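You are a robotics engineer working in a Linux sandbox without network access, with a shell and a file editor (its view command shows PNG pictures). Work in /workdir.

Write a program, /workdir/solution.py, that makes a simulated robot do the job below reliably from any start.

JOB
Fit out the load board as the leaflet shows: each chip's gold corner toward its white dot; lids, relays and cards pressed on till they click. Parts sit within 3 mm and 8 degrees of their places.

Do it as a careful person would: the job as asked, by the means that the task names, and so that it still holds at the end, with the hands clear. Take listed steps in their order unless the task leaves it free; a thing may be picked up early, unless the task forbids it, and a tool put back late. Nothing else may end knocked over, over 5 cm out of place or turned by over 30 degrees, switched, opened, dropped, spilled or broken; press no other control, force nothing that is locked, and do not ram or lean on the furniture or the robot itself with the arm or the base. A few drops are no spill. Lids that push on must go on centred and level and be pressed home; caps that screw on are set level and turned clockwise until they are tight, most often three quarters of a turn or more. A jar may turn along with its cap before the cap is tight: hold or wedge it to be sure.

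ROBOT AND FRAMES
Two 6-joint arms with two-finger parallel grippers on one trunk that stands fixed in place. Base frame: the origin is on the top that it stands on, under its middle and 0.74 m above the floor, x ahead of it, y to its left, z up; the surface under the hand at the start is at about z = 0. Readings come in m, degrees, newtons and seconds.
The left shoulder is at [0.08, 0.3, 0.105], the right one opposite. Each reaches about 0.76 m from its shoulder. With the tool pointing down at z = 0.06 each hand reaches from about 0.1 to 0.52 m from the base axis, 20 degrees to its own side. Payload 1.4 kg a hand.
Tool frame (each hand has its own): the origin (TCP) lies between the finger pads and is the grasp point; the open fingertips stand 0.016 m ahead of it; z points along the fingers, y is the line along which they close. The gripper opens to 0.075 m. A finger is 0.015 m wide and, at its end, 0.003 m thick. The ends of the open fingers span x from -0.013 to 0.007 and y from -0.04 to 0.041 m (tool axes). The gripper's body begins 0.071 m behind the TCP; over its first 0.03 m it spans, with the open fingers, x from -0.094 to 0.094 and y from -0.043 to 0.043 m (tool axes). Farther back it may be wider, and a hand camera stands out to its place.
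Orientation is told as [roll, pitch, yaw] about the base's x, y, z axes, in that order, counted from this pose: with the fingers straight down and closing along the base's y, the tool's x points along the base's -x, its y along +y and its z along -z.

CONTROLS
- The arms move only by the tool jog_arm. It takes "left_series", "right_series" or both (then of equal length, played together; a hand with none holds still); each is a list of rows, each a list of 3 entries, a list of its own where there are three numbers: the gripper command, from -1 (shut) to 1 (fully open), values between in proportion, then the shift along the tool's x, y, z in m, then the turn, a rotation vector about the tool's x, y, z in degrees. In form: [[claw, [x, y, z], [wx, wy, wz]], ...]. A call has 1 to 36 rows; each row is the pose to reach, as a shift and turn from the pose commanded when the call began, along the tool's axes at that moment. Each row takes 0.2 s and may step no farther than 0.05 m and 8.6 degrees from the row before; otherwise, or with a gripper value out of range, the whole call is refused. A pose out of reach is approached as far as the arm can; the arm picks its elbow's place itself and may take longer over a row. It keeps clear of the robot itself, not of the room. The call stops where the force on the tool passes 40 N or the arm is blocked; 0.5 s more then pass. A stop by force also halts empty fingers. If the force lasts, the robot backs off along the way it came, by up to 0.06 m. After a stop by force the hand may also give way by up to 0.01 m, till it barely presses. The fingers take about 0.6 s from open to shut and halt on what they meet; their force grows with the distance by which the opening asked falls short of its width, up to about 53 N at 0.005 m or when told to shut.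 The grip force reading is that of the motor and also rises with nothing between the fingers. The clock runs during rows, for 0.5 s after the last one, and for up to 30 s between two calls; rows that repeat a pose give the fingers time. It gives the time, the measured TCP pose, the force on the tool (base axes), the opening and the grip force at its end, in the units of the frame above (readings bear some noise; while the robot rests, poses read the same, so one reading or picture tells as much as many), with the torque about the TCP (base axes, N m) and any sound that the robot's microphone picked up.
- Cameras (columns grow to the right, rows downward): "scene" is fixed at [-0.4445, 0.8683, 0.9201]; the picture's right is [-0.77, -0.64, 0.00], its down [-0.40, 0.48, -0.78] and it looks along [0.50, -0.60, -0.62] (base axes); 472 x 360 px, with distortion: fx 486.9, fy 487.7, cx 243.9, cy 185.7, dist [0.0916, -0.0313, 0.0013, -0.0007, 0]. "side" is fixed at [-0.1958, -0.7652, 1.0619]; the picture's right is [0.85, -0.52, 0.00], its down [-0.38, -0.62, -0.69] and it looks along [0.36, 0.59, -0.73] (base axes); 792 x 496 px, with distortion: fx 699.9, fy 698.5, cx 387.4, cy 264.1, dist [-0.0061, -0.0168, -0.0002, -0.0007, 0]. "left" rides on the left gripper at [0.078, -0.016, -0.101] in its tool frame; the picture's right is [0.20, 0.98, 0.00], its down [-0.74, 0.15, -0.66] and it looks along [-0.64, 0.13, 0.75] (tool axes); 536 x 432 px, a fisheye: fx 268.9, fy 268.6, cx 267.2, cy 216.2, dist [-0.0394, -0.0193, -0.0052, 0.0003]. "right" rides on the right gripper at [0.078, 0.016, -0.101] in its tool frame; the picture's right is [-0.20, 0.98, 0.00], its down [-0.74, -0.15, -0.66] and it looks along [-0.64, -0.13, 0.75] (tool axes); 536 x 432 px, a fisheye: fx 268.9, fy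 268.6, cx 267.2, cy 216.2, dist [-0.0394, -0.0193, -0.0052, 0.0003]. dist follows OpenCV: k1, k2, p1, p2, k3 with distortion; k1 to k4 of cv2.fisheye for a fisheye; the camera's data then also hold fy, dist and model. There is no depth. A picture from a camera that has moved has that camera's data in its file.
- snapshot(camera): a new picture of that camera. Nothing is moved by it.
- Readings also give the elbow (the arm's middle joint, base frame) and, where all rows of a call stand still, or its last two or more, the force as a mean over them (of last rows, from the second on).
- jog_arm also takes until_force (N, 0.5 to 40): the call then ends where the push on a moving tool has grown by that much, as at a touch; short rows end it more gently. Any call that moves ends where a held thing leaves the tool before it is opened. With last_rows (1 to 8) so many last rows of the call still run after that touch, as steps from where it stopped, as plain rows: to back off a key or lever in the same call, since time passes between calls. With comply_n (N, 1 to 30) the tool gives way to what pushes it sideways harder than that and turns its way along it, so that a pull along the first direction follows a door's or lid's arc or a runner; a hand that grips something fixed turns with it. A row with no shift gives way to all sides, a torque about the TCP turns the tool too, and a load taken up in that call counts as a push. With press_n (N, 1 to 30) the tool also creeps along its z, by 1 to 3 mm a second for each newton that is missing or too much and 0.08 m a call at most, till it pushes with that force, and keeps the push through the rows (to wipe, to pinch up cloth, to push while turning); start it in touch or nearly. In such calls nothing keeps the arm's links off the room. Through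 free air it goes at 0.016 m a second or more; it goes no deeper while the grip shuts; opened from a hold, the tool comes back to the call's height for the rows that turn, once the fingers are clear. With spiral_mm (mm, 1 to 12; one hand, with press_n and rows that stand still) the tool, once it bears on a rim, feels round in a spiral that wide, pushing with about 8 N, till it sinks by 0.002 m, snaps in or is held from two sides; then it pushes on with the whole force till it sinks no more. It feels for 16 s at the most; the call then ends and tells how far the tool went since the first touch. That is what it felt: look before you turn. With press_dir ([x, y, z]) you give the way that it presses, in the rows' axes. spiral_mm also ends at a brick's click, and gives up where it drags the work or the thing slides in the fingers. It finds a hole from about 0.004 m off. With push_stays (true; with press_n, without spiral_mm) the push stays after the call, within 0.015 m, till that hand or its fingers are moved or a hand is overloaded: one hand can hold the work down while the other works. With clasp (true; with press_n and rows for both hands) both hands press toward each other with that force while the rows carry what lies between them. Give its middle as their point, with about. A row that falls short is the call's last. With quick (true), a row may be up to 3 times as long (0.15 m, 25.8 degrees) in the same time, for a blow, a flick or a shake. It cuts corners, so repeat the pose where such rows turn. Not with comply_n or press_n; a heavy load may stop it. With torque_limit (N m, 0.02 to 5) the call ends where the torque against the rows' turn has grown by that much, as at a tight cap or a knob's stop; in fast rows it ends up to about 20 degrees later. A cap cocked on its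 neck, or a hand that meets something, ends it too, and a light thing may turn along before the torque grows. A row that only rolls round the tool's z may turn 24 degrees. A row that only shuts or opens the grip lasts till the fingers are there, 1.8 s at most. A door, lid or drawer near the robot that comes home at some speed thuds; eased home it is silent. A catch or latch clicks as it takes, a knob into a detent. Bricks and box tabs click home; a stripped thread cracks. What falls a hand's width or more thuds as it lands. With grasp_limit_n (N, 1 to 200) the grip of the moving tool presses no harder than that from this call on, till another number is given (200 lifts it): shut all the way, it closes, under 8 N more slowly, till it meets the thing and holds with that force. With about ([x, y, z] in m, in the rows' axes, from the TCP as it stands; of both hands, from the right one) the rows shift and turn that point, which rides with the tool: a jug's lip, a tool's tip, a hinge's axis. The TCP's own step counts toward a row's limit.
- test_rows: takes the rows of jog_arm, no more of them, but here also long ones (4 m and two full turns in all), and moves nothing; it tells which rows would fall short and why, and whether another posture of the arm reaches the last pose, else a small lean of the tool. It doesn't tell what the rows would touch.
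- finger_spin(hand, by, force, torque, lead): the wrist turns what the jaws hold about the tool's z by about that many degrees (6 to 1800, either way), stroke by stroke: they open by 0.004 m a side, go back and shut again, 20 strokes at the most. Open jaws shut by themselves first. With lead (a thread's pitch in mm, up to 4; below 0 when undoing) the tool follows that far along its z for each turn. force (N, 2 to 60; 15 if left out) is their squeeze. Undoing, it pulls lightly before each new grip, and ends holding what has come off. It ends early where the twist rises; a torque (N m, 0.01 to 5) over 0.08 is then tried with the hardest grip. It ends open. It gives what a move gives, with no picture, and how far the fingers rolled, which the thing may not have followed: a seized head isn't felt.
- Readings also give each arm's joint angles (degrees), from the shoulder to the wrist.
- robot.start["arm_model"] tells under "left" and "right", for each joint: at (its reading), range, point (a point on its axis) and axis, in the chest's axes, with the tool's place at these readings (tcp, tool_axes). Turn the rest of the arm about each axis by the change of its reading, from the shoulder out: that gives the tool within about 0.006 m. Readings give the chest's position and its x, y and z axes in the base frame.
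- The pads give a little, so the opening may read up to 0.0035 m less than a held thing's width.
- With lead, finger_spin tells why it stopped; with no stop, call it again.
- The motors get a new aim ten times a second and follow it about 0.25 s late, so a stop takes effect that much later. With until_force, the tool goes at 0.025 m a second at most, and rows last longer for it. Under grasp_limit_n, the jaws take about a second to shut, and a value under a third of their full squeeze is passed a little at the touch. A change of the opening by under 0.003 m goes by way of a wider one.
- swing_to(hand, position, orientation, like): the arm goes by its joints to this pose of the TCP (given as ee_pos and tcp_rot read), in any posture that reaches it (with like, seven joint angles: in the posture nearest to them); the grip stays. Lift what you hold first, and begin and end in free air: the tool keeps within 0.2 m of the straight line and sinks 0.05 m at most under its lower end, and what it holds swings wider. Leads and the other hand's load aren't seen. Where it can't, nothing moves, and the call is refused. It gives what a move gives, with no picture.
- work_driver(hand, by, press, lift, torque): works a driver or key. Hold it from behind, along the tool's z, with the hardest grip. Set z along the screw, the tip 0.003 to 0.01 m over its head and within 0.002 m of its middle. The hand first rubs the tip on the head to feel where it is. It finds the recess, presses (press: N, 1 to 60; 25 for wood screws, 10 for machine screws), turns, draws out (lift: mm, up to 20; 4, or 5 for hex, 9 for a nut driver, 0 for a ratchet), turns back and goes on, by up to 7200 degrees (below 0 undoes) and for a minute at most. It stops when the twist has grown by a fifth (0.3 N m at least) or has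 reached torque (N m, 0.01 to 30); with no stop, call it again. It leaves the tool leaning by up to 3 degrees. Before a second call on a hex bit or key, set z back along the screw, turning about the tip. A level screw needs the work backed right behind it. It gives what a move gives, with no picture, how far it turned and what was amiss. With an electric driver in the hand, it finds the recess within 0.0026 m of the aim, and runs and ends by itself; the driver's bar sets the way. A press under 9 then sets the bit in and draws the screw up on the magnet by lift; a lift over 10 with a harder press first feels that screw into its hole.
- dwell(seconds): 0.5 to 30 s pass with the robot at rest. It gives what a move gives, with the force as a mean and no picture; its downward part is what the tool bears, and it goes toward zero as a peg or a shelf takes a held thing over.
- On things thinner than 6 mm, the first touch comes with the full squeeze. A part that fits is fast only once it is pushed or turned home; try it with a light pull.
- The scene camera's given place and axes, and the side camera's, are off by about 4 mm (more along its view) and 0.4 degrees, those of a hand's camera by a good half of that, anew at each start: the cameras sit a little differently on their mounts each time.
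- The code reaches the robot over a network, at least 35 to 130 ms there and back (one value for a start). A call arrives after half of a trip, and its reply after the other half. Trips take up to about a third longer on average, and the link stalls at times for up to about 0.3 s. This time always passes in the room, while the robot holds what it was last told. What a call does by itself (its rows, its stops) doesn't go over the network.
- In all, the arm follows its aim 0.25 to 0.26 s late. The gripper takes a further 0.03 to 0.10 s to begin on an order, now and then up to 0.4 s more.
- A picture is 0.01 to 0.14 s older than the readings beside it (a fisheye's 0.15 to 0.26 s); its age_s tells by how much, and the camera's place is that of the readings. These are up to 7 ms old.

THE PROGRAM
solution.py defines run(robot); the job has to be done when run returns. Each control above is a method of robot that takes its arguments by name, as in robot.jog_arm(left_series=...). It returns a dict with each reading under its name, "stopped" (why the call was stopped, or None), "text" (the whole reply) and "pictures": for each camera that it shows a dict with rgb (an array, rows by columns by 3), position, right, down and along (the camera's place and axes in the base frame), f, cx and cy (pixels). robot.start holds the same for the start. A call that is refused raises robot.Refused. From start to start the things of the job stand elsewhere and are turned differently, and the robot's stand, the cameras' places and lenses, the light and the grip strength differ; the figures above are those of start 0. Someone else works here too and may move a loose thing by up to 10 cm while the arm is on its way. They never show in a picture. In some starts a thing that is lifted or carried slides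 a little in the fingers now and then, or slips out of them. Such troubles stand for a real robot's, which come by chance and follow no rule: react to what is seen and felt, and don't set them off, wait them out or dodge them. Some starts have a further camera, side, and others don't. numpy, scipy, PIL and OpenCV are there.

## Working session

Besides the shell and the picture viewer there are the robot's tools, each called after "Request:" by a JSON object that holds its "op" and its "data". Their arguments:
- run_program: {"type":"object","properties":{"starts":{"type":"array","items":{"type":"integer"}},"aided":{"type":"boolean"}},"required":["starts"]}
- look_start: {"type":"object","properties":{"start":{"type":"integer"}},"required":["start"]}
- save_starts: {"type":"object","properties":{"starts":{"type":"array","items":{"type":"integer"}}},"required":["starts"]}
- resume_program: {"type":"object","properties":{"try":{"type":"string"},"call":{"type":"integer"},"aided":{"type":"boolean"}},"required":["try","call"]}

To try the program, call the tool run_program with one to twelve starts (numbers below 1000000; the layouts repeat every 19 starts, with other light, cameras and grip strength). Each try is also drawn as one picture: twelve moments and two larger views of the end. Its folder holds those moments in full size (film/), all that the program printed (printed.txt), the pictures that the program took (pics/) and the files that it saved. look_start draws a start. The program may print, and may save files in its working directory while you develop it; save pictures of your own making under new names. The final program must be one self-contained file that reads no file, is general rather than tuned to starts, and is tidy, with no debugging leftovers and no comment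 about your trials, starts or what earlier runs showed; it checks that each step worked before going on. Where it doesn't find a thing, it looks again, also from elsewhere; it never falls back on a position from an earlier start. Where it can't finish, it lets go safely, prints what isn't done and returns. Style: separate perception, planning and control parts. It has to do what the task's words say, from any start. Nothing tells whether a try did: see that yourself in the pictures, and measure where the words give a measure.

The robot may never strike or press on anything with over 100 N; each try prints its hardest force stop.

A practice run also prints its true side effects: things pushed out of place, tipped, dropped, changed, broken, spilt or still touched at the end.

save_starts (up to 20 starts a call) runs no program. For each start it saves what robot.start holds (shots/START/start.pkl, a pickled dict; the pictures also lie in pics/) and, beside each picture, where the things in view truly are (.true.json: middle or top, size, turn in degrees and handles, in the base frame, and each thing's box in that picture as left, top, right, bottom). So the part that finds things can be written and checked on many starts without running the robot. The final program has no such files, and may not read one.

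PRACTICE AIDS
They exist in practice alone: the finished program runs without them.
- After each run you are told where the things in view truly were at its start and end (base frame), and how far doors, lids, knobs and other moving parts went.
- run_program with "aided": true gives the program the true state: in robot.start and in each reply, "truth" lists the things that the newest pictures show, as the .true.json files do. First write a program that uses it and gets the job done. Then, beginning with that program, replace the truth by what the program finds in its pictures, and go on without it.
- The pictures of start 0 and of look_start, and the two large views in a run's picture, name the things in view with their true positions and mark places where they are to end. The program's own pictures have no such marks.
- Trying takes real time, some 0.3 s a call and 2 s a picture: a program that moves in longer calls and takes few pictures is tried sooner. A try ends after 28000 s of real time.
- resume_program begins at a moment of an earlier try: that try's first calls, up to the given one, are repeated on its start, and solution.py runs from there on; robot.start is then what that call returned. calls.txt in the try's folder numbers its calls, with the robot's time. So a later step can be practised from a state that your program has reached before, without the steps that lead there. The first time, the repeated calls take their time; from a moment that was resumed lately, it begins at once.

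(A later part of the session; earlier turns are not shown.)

```bash
cd /workdir; cat src/h_terrain.py | sed -n 1,105p
```

```text
from g_finder import *


# ======================================================================================================================
# Perception: what is in the way
# ======================================================================================================================

HULL_LEVELS = np.array([2.0, 8, 15, 24, 34, 46, 60, 75])
UNKNOWN_HEIGHT = 85.0
LEAFLET_SLOPE = 1.9
BASE_PLATE, POST_FOOT_HEIGHT = (50, 114), 46.0


def silhouette(view, things, grow):
    """A mask of the pixels that the given things cover."""
    mask = np.zeros(view.zones.shape, np.uint8)
    for shape, place in things:
        for corners in shape.corners:
            around = np.vstack([corners, (corners[:, None] + corners[None, ::3]).reshape(-1, 3) / 2])
            pixels = view.project(apply(place, around))
            if (norm(pixels - view.centre) < IMAGE_CIRCLE).any():
                cv2.fillConvexPoly(mask, cv2.convexHull(pixels.round().astype(np.int32)), 1)
    return cv2.dilate(mask, np.ones((2 * grow + 1,) * 2, np.uint8))


def leaflet_heights(paper):
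    """Each leaflet leans back from its foot, the straight front edge of a large patch of paper."""
    heights = np.zeros(paper.shape)
    rows, columns = np.indices(paper.shape)
    count, labels = cv2.connectedComponents(cv2.morphologyEx(paper.astype(np.uint8), cv2.MORPH_OPEN, np.ones((9, 9))))
    for patch in (labels == label for label in range(1, count)):
        across = np.flatnonzero(patch.any(0))
        front = patch.argmax(0)[across]
        if len(across) > 30:
            slope = np.clip(np.median(front[25:] - front[:-25]) / 25, -0.4, 0.4)
            offset = np.median(front - slope * across)
            foot = across[abs(front - offset - slope * across) < 3]
            depth = rows - offset - slope * columns
            along = columns + slope * depth
            within = (along > foot.min(initial=999) - 1.5) & (along < foot.max(initial=0) + 1.5)
            heights = np.maximum(heights, within * LEAFLET_SLOPE * MAP_STEP * (depth + 1))
    return heights


class Surroundings:
    """Carves out the room over the table: a point seen against the bare table is free."""

    def __init__(self):
        self.free = np.zeros((len(HULL_LEVELS), *MAP_CELLS.shape[:2]), np.float32)
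        self.taken, self.seen = np.zeros_like(self.free), np.zeros(MAP_CELLS.shape[:2], bool)

    def add(self, view, known):
        table = likeness(view, "table", cv2.GaussianBlur(view.rgb, (0, 0), 0.8)) > 0.5
        verdict = np.select([view.zones > 0, table, silhouette(view, known, 3) == 0], [0, 1, 2], 3).astype(np.uint8)
        distances = norm(MAP_CELLS - view.eye)
        near = distances < 620
        weights = (400 / distances[near]) ** 2
        for level, height in reversed(list(enumerate(HULL_LEVELS))):
            seen = lookup(verdict, view.project(MAP_CELLS[near] + (0, 0, height)), cv2.INTER_NEAREST)
            self.free[level][near] += weights * (seen == 1)
            self.taken[level][near] += weights * (seen == 2)
        self.seen[near] |= seen > 0

    def bare(self):
        """The cells that are known to be bare table."""
        return self.free[0] > self.taken[0]

    def open_area(self):
        """The cells with a fair share of bare table round them."""
        return cv2.blur(self.bare().astype(np.float32), (21, 21)) > 0.2

    def heights(self, board):
        blocked = (self.taken > 4.0 * self.free) | ~self.seen
        heights = np.where(blocked.all(0), UNKNOWN_HEIGHT, np.r_[0, HULL_LEVELS[1:]][blocked.argmin(0)])
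        heights *= cv2.morphologyEx(blocked[0].astype(np.uint8), cv2.MORPH_OPEN, np.ones((2, 2), np.uint8))
        rows, columns = np.nonzero(cv2.erode(self.bare().astype(np.uint8), np.ones((5, 5), np.uint8)))
        on_table = np.zeros(heights.shape, bool)
        on_table[max(0, rows.min() - 1):, max(0, columns.min() - 1):columns.max() + 2] = True
        for hand in SIDES:
            heights[(abs(MAP_CELLS - arm_base(hand))[..., :2] < BASE_PLATE).all(-1)] = 0
        by_post = norm(MAP_CELLS) < 75
        heights[by_post] = np.minimum(heights[by_post], POST_FOOT_HEIGHT)
        behind = MAP_CELLS[..., 0] - board[0, 3]
        paper = (self.taken[0] > self.free[0]) & on_table & (behind > 150) & (behind < 370)
        return np.maximum(heights * on_table, leaflet_heights(paper))


def assumed_heights():
    """A cautious guess at the surroundings, before they have been seen."""
    return np.maximum(70.0, LEAFLET_SLOPE * (MAP_CELLS[..., 0] - 430))


class Terrain:
    """The height of everything on the table, in cells of a millimetre."""

    def __init__(self, heights, things):
        size = np.array(heights.shape[::-1]) * MAP_STEP
        self.origin = MAP_CELLS[0, 0, :2] - (MAP_STEP - 1) / 2
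        self.maps = {0: cv2.resize((4 * heights).astype(np.int16), tuple(size), interpolation=cv2.INTER_NEAREST)}
        solids = [apply(place, corners) for shape, place in things for corners in shape.corners]
        drawn = np.zeros_like(self.maps[0])
        for corners in sorted(solids, key=lambda corners: corners[:, 2].max()):
            outline = cv2.convexHull((8 * (corners[:, :2] - self.origin)[:, ::-1]).round().astype(np.int32))
            cv2.fillConvexPoly(drawn, outline, int(4 * corners[:, 2].max()), shift=3)
        np.maximum(self.maps[0], drawn, out=self.maps[0])
```

```bash
cd /workdir; wc -l src/*.py; ls dev | head -100; ls runs | tail -12
```

```text
   213 src/a_geometry.py
    74 src/b_robot.py
   221 src/c_kit.py
   175 src/d_view.py
   132 src/e_calibration.py
   116 src/f_search.py
   379 src/g_finder.py
   128 src/h_terrain.py
   147 src/i_motion.py
   321 src/j_grasps.py
   103 src/j_touches.py
   162 src/k_arm.py
   267 src/l_survey.py
   367 src/m_handling.py
   154 src/n_job.py
  2959 total
__pycache__
b1.py
b2.py
b3.py
b4.py
b5.py
b6.py
bak
base.py
build.py
c1.py
c2.py
cal0.pkl
cal1.pkl
cal11.pkl
cal13.pkl
cal18.pkl
cal7.pkl
cal_old.py
devsol.sh
dg.py
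ed.py
edge.py
exp1.py
f1.pkl
f1.py
f2.py
f3.py
f4.py
f5.py
f6.py
f7.py
f9.py
g1.py
g2.py
g3.py
g4.py
g5.py
h1.py
h10.py
h11.py
h12.py
h13.py
h14.py
h2.py
h3.py
h4.py
h5.py
h6.py
h7.py
h8.py
h9.py
harness.py
hs.py
lg.py
models.py
mot.py
p1.py
p2.py
p3.py
p4.py
p5.py
p6.py
p7.py
p8.py
plot.py
probe.pkl
probe2.pkl
probe3.pkl
probeD.pkl
q1.py
q2.py
r1.py
rec.py
rel.py
sh.py
stub_survey.py
sv
t.py
viz.py
vw.py
x1.py
033_start49
033_start50
033_start51
033_start53
033_start55
033_start56
034_start58
034_start60
034_start64
034_start68
034_start70
034_start73
```

```bash
cd /workdir; cat src/g_finder.py
```

```text
from f_search import *


# ======================================================================================================================
# Perception: finding the board, the tray and the parts
# ======================================================================================================================

MAP_STEP = 4
MAP_CELLS = lattice(np.arange(-80, 760, MAP_STEP), np.arange(-800, 1000, MAP_STEP), [0]).reshape(210, 450, 3)
SIGHT = 560.0
GOOD_MATCH, FAIR_MATCH, POOR_MATCH = 1.75, 1.5, 1.25

BOARD_HOPS = [from_twist(sign * step * TWIST_UNITS) for step in np.diag([4, 4, 7, 2.5, 4, 1.8]) for sign in (-1, 1)]

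Match = namedtuple("Match", "quality pose")
NO_MATCH = Match(0.0, None)


def fit_fingers(views, mount):
    """Fits the open fingers in several pictures of one hand, with the tool at the origin."""
    fixed = [copy.copy(view) for view in views]
    for view in fixed:
        view.locate(np.eye(4), mount)
        view.zones &= 1
    return refine(fixed, FINGERS, np.eye(4), Prior(np.eye(4), mount, (3, 3, 4, 0.2, 0.2, 0.2)),
                  reaches=(14, 9, 6, 4, 2.5, 2))


def colour_map(views, colour, height):
    """How much the table's cells show a colour at a height, over all pictures."""
    total, weights = np.zeros(MAP_CELLS.shape[:2]), np.zeros(MAP_CELLS.shape[:2])
    for view in views:
        distances = norm(MAP_CELLS - view.eye)
        near = distances < SIGHT
        pixels = view.project(MAP_CELLS[near] + (0, 0, height))
        weight = (view.zone_at(pixels) == 0) * (SIGHT / distances[near]) ** 2
        total[near] += weight * likeness(view, colour, lookup(view.rgb, pixels))
        weights[near] += weight
    return total / np.maximum(weights, 1)


def blob_spots(colours, size_x, size_y, count, allowed=True):
    """The spots where a patch of about this size stands out most from what is round it."""
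    inner, outer = (tuple(int(factor * size / MAP_STEP) | 1 for size in (size_y, size_x)) for factor in (1, 2))
    response = cv2.GaussianBlur(cv2.blur(colours, inner) - 0.8 * cv2.blur(colours, outer), (0, 0), 1) * allowed
    peaks = np.argwhere((response == cv2.dilate(response, np.ones(inner[::-1], np.uint8))) & (response > 0.1))
    peaks = peaks[np.argsort(-response[tuple(peaks.T)])[:count]]
    return MAP_CELLS[tuple(peaks.T)]


def best_views(views, point, radius, count):
    """The pictures that show most of a spot from nearest by."""
    spots = point + flat_offsets(radius, radius / 2)
    ranked = sorted(((view.shows(spots).mean() ** 2 / norm(point - view.eye) ** 2, index)
                     for index, view in enumerate(views)), reverse=True)
    return [views[index] for worth, index in ranked[:count] if worth > max(0.15 * ranked[0][0], 0.25 / SIGHT ** 2)]


def board_outline(grow):
    corners = np.array([(-1, -1), (1, -1), (1, 1), (-1, 1), (-1, -1)]) * (BOARD_SIZE / 2 + grow)
    return np.vstack([np.linspace((*start, 0), (*end, 0), 14, endpoint=False) for start, end in zip(corners, corners[1:])])


def spot_board(view, guess, covariance):
    """Draws twists of the board from a covariance, and narrows them down to one that lays it on the picture's green."""
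    green, generator = likeness(view, "green", view.rgb), np.random.default_rng(0)
    stiffness, mean = np.linalg.inv(covariance), np.zeros(6)
    covariance = 2 * covariance
    for margin in (18, 15, 12, 9, 7, 5, 4, 3, 3):
        twists = generator.multivariate_normal(mean, covariance, 700)
        points = np.stack([board_outline(-margin), board_outline(margin)])
        turned = np.einsum("nij,skj->snki", Rotation.from_rotvec(twists[:, 3:]).as_matrix(), points)
        pixels = view.project(apply(guess, turned + twists[:, None, :3]))
        blurred = cv2.GaussianBlur(green, (0, 0), 0.5 * margin / view.pixel_size(guess[:3, 3]))
        within, without = lookup(blurred, pixels)
        scores = np.where((view.zone_at(pixels) == 0).all(0), within - without, 0.3).mean(1)
        best = twists[np.argsort(0.002 * np.sum(twists @ stiffness * twists, 1) - scores)[:35]]
        mean, covariance = best.mean(0), 1.5 * np.cov(best.T) + 0.05 * covariance
    return guess @ from_twist(mean)


def sight_board(view, guess, covariance, others=()):
    """Fits the board in one picture, in which it appears off by a twist of that covariance; None unless it fits well."""
    prior = Prior(guess, guess, 3 + 3 * np.sqrt(np.diag(covariance)) / TWIST_UNITS)

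    def fitted(place):
        return refine([view], BOARD, place, prior, others, reaches=(5, 3.5, 2.5, 2))

    def best(*fits):
        return max(fits, key=lambda fit: fit.support)

    fit = fitted(guess)
    if fit.support < 0.84:
        fit = best(fit, fitted(spot_board(view, guess, covariance)))
    for hop in BOARD_HOPS * 2:
        if fit.support < 0.84:
            fit = best(fit, fitted(fit.pose @ hop))
    return fit if fit.support > 0.72 and fit.count > 120 else None


def borrowed_edges(view, shape, place, others):
    """Which of a shape's edge points lie, in the picture, on an edge of one of the other things."""
    pixels, normals = image_normals(view, place, *visible_edges(view, shape, place, others)[:2])
    borrowed, size = np.zeros(len(pixels), bool), view.pixel_size(place[:3, 3])
    middle = view.project(apply(place, shape.middle()))
    for other, other_place in others:
        near = norm(view.project(apply(other_place, other.points)) - middle) < (shape.radius() + 8) / size
        near[near] = in_sight(view, other, other_place, other.points[near])
        their_pixels, their_normals = image_normals(view, other_place, other.points[near], other.tangents[near])
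        gaps = pixels[:, None] - their_pixels
        borrowed |= ((abs(np.sum(gaps * their_normals, 2)) < 0.5 + 1.8 / size) & (norm(gaps) < 1 + 3.5 / size)
                     & (abs(normals @ their_normals.T) > 0.95)).any(1)
    return borrowed


def judge(views, shape, colour, place, spread, others=(), seated=False):
    """Refines a rough pose, which may be off by about the spread in the world's axes, and rates the result."""
    prior = Prior(place, pose(position=apply(place, shape.middle())), spread)
    quality, place = rate(views, shape, colour, refine(views, shape, place, prior, others), others)
    if quality > POOR_MATCH and not seated:
        borrowed = np.concatenate([borrowed_edges(view, shape, place, others) for view in views])
        quality -= 1.6 * max(0, borrowed.mean() - 0.15)
    return Match(quality, place)


def rate(views, shape, colour, fit, others=(), held=False):
    score = search(views, shape, colour, [fit.pose], np.zeros((1, 3)), others, held)[0][0]
    return Match((score + fit.support) * min(1, fit.count / 40), fit.pose)


def better(*matches):
    return max(matches, key=lambda match: match.quality, default=NO_MATCH)


def find_tray(views, board):
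    """The tray lies near the board; its pockets tell its front from its back."""
    near_board = norm(MAP_CELLS - board[:3, 3]) < 420
    best = NO_MATCH
    for spot in blob_spots(colour_map(views, "grey", TRAY_TOP), 170, 150, 3, near_board):
        seen_in = best_views(views, spot, 80, 3)
        if seen_in:
            places = [pose(position=spot) @ turn_z(heading) for heading in range(-45, 46, 3)]
            rough = search(seen_in, TRAY, "grey", places, flat_offsets(36, 3), blur=2.0)[0][1]
            best = better(best, *[judge(seen_in, TRAY, "grey", rough @ turn_z(heading), (5, 5, 1, 0.4, 0.4, 3))
                                  for heading in (0, 180)])
    return best


def lying_poses(kind, lies, spot, floor):
    """The poses in which a part may lie at a spot, coarsely."""
    for lie in lies:
        upright = abs(lie[2, 2]) > 0.99
        headings = [0] if upright and kind.symmetry == ROUND else range(0, 360 // kind.symmetry if upright else 360, 12)
        for heading in headings:
            yield resting(kind, turn_z(heading) @ lie, spot[0], spot[1], floor)


def nearby_poses(kind, place, turns, leans=(0,), rises=(0,)):
    middle = apply(place, kind.shape.middle())
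    return [shift(z=rise) @ turned_about(place, middle, turn_z(turn) @ turn_x(roll) @ turn_y(lean))
            for turn, roll, lean, rise in lattice(turns, leans, leans, rises)]


def track(kind, views, place, reach, others=()):
    """Finds a part again near where it was."""
    turns = (0,) if kind.symmetry == ROUND else (-8, -4, 0, 4, 8)
    rough = search(views, kind.shape, kind.colour, nearby_poses(kind, place, turns), flat_offsets(reach, reach / 6), others)
    flat = max(abs(place[2, :3] @ lie[2, :3]) for lie in kind.lies) > cos(2.5)
    spread = (4, 4, 1, 0.7, 0.7, 4) if flat else (4, 4, 2, 4, 4, 4)
    return judge(views, kind.shape, kind.colour, rough[0][1], spread, others)


def find_at(kind, views, spot, floor, others=(), thorough=False):
    """The likeliest pose of a part near a spot; a thorough search also tries the rarer ways to lie."""
    views = best_views(views, spot + (0, 0, floor + 10), kind.shape.radius(), 3)
    if not views:
        return NO_MATCH
    lies = kind.lies if thorough else kind.lies[:3 if kind in RELAYS else 1]
    rough = search(views, kind.shape, kind.colour, list(lying_poses(kind, lies, spot, floor)), flat_offsets(14, 2),
                   others, blur=1.8, keep=5 if thorough else 3)
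    return better(*[track(kind, views, place, 3, others) for score, place in rough if score > max(0.4, 0.8 * rough[0][0])])


def find_leaning(kind, views, match, others=()):
    """Tries whether a part that fits badly when flat is propped up on something."""
    views = best_views(views, apply(match.pose, kind.shape.middle()), kind.shape.radius(), 3)
    for lean, rises, reach in ((16, (3, 9), 12), (6, (-2, 2), 5)):
        if views and match.quality < GOOD_MATCH + 0.4:
            places = nearby_poses(kind, match.pose, (-lean * 0.7, 0, lean * 0.7), (-lean, 0, lean), rises)
            rough = search(views, kind.shape, kind.colour, places, flat_offsets(reach, reach / 5), others,
                           blur=1.3 + lean / 20, keep=5)
            best = better(*[judge(views, kind.shape, kind.colour, place, (5, 5, 4, 8, 8, 8), others) for _, place in rough])
            match = best if best.quality > match.quality + 0.05 else match
    return match


def gold_corner_turned(views, place):
    """A chip's pose, turned by the quarter turns that put its gold corner where the pictures show it."""
    patch = lattice((-11, -9, -7), (7, 9, 11), [5])
    options = [place @ turn_z(turn) for turn in (0, 90, 180, 270)]
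    return max(options, key=lambda option: sum(
        np.mean(likeness(view, "gold", lookup(view.rgb, view.project(apply(option, patch)))) * view.shows(apply(option, patch)))
        for view in views))


def right_way_round(kind, views, match, others, seated=False):
    """Settles what a part's outline leaves open: where a chip's gold corner is, and at which end a relay's plug."""
    if kind is CHIP:
        return match._replace(pose=gold_corner_turned(views, match.pose))
    if kind in RELAYS:
        flipped = match.pose @ shift(z=PLUG_LENGTH + RELAY_HEIGHT) @ OVERTURNED
        return better(match, judge(views, kind.shape, kind.colour, flipped, (2, 2, 2, 2, 2, 2), others, seated))
    return match


def look_closely(kind, view, place, others):
    """A part's pose in a picture taken from close by, given roughly where it lies."""
    match = right_way_round(kind, [view], track(kind, [view], place, 12, others), others)
    match = judge([view], kind.shape, kind.colour, match.pose, (3, 3, 2.5, 1.2, 1.2, 3), others)
    floor = max(0.0, apply(place, kind.shape.vertices())[:, 2].min())
    for height in {0.0, floor * (floor > 7)} if match.quality < GOOD_MATCH or kind in RELAYS else ():
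        other = find_at(kind, [view], apply(place, kind.shape.middle()) * (1, 1, 0), height, others, True)
        if match.quality < GOOD_MATCH and other.quality > 1:
            other = better(other, find_at(kind, [view], apply(other.pose, kind.shape.middle()) * (1, 1, 0), height, others, True))
        match = right_way_round(kind, [view], other, others) if other.quality > match.quality + 0.1 else match
    return find_leaning(kind, [view], match, others) if 0.8 < match.quality < GOOD_MATCH else match


def locate_board(view, place, others):
    """The board's pose in a picture taken from close by, or None."""
    prior = Prior(place, place, (4, 4, 4, 1.5, 1.5, 1.5))
    fit = refine([view], BOARD, place, prior, others, reaches=(7, 4, 2.5, 2))
    for hop in BOARD_HOPS:
        if fit.support < 0.75:
            fit = max(fit, refine([view], BOARD, place @ hop, prior, others, reaches=(7, 4, 2.5, 2)),
                      key=lambda fit: fit.support)
    log('  board fit', fit.support, fit.count)  #D
    return fit.pose if fit.support > 0.6 and fit.count > 80 else None


def in_place(kind, place, seat):
    """Whether a part's pose is that of a seat."""
    tilt = np.degrees(np.arccos(np.clip(place[2, :3] @ seat[2, :3], -1, 1)))
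    turn = tilt if kind.symmetry == ROUND else min(angle_between(place, seat @ twin) for twin in twins(kind))
    return norm(place[:3, 3] - seat[:3, 3]) < 2.5 and turn < 6


def sits_in_seat(step, view, board, seated):
    """Whether a picture shows a part in its seat, the right way round; seated holds the steps done before."""
    kind = step.kind

    def things(place, steps):
        return [(other.kind.shape, place @ other.seat) for other in steps]

    seen = locate_board(view, board, things(board, seated + [step]))
    board = board if seen is None else seen
    seat, others = board @ step.seat, [(BOARD, board)] + things(board, seated)
    match = judge([view], kind.shape, kind.colour, seat, (2, 2, 2.5, 2.5, 2.5, 3), others, seated=True)
    match = right_way_round(kind, [view], match, others, seated=True)
    log(' SEAT', step.name, match.quality, tw(invert(seat) @ match.pose))  #D
    show('done ' + kind.name, view, (kind.shape, match.pose, others, False))  #D
    return match.quality > GOOD_MATCH and in_place(kind, match.pose, seat)


def coverage(kind, view, places):
    """How much of a held part's colour each of its poses accounts for, as a share of the most that any of them does."""
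    pads = apply(view.tool, PAD_MIDDLE)
    across = unit(np.cross(view.tool[:3, 1], pads - view.eye))
    points = pads + flat_offsets(kind.shape.radius() + 24, 1.2)[:, :2] @ (across, view.tool[:3, 1])
    points = points[view.shows(points)]
    votes = 2 * likeness(view, kind.colour, lookup(view.rgb, view.project(points))) - 1
    sums = np.array([votes @ kind.shape.blocks(apply(back, view.eye), apply(back, points), np.inf, 0.0)
                     for back in map(invert, places)])
    return sums / max(sums.max(), 100)


def locate_held(kind, view, place, others, swung=False):
    """Fits a part in the fingers: where it was, unless it fits clearly better slid or turned, or is known to have swung."""
    pads = view.tool @ pose(position=PAD_MIDDLE)

    def fitted(guess):
        fit = refine([view], kind.shape, guess, Prior(guess, pads, (1.5, 0.3, 1.5, 0.4, 0.8, 0.4)), others, held=True)
        return rate([view], kind.shape, kind.colour, fit, others, held=True)

    def ranked(matches, costs=0.0):
        worths = coverage(kind, view, [match.pose for match in matches]) + [match.quality for match in matches] - costs
        return [matches[index] for index in np.argsort(-worths)]

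    def searched(middle, tilts, reach):
        places = [pads @ turn_y(tilt) @ invert(pads) @ middle for tilt in tilts]
        slides = lattice(np.arange(-reach, reach + 0.1), [0], np.arange(-0.6 * reach, reach + 1.1)) @ pads[:3, :3].T
        found = search([view], kind.shape, kind.colour, places, slides, others, held=True, keep=len(places))
        return [fitted(match.pose) for match in ranked([Match(*pair) for pair in found])[:7]]

    def surprise(before, after):
        slide = apply(after @ invert(before), pads[:3, 3]) - pads[:3, 3]
        return 0.12 + 0.03 * norm(slide[:2]) + 0.01 * abs(slide[2]) + 0.015 * angle_between(before, after)

    match = fitted(place)
    if swung:
        matches = [match] + searched(place, range(-126, 127, 3), 7)
        return ranked(matches, np.array([0.003 * angle_between(place, other.pose) for other in matches]))[0]
    if match.quality < GOOD_MATCH + 0.3:
        moved = searched(match.pose, range(-24, 25, 3), 9) + [fitted(shift(z=-drop) @ match.pose) for drop in (2, 4, 7)]
        return ranked([match] + moved, np.array([0] + [surprise(match.pose, other.pose) for other in moved]))[0]
    return match


def at_likely_distance(view, taken, seen):
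    """How far off a held part is shows poorly: it is about as far as when it was taken, but for a slide up or down."""
    pads, closing = apply(view.tool, PAD_MIDDLE), view.tool[:3, 1]
    ray = unit(pads - view.eye - closing * (closing @ (pads - view.eye)))
    across, slide = np.cross(closing, ray), apply(seen @ invert(taken), pads) - pads
    by_sliding = ray[2] * across[2] * (slide @ across) / (across[2] ** 2 + 0.03)
    likely = np.clip(slide @ ray, min(0, by_sliding) - 1.2, max(0, by_sliding) + 1.2)
    return pose(position=(likely - slide @ ray) * ray) @ seen


def find_again(kind, views, place, others):
    """Looks for a part about where it was last, though perhaps askew."""
    views = best_views(views, apply(place, kind.shape.middle()), kind.shape.radius(), 3)
    if not views:
        return NO_MATCH
    return right_way_round(kind, views, find_leaning(kind, views, track(kind, views, place, 6, others), others), others)


def find_on_tray(kind, views, tray, others=()):
    """Looks for parts in their own places on the tray."""
    matches = []
    for home in kind.homes:
        seen_in = best_views(views, apply(tray @ home, kind.shape.middle()), kind.shape.radius(), 3)
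        if seen_in:
            places = [tray @ shift(z=rise) @ home for rise in ((0,) if kind is CHIP else (-2, 0, 2))]
            score, place = search(seen_in, kind.shape, kind.colour, places, flat_offsets(3, 1), others)[0]
            if score > 0.35:
                matches.append(judge(seen_in, kind.shape, kind.colour, place, (2, 2, 1.5, 1.5, 1.5, 3), others))
    return matches


def inside(shape, place, points, margin=0.0):
    """Which points lie over or under the shape."""
    local = apply(invert(place), points)[..., :2]
    return (abs(local - shape.middle()[:2]) < np.ptp(shape.vertices(), axis=0)[:2] / 2 + margin).all(-1)


def distinct(kind, matches, others):
    """The matches from the best on, without those where a better one or a known part of that build is."""
    chosen, taken = [], [apply(place, shape.middle()) for shape, place in others if shape is kind.shape]
    for match in sorted(matches, key=lambda match: -match.quality):
        if match.pose is not None:
            middle = apply(match.pose, kind.shape.middle())
            if all(norm(middle - other) > 0.75 * kind.shape.radius() for other in taken):
                chosen.append(match)
                taken.append(middle)
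    return chosen


def find_parts(kind, views, board, tray, area, count, others=(), thorough=False, last_place=None):
    """The best matches for loose parts of a kind in an area, at most count of them and none where a known one is."""
    matches = find_on_tray(kind, views, tray, others) if tray is not None else []
    matches += [find_again(kind, views, last_place, others)] if last_place is not None else []
    fixtures = [(BOARD, board, BOARD_TOP)] + [(TRAY, tray, TRAY_TOP)] * (tray is not None)
    height = apply(resting(kind, kind.lies[0], 0, 0), kind.shape.vertices())[:, 2].max() * 0.8
    size, colour = 1.15 * kind.shape.radius(), kind.colour.split(" or ")[0]
    on_table = ~np.any([inside(shape, place, MAP_CELLS, -4) for shape, place, _ in fixtures], 0)
    spots = [(spot, 0.0) for spot in blob_spots(colour_map(views, colour, height) * on_table, size, size,
                                                count + (14 if thorough else 6), area)]
    for shape, place, top in fixtures * thorough:
        spots += [(spot, top) for spot in blob_spots(colour_map(views, colour, top + height), size, size, 5,
                                                     inside(shape, place, MAP_CELLS))]
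    for spot, floor in spots:
        if sum(match.quality > GOOD_MATCH for match in distinct(kind, matches, others)) >= count:
            break
        match = find_at(kind, views, spot, floor, others, thorough)
        propped = any(inside(shape, place, spot, kind.shape.radius()) for shape, place, _ in fixtures)
        if match.quality > 0.8 and propped and (thorough or kind in CARDS):
            match = find_leaning(kind, views, match, others)
        matches.append(match)
    return distinct(kind, matches, others)[:count]
```

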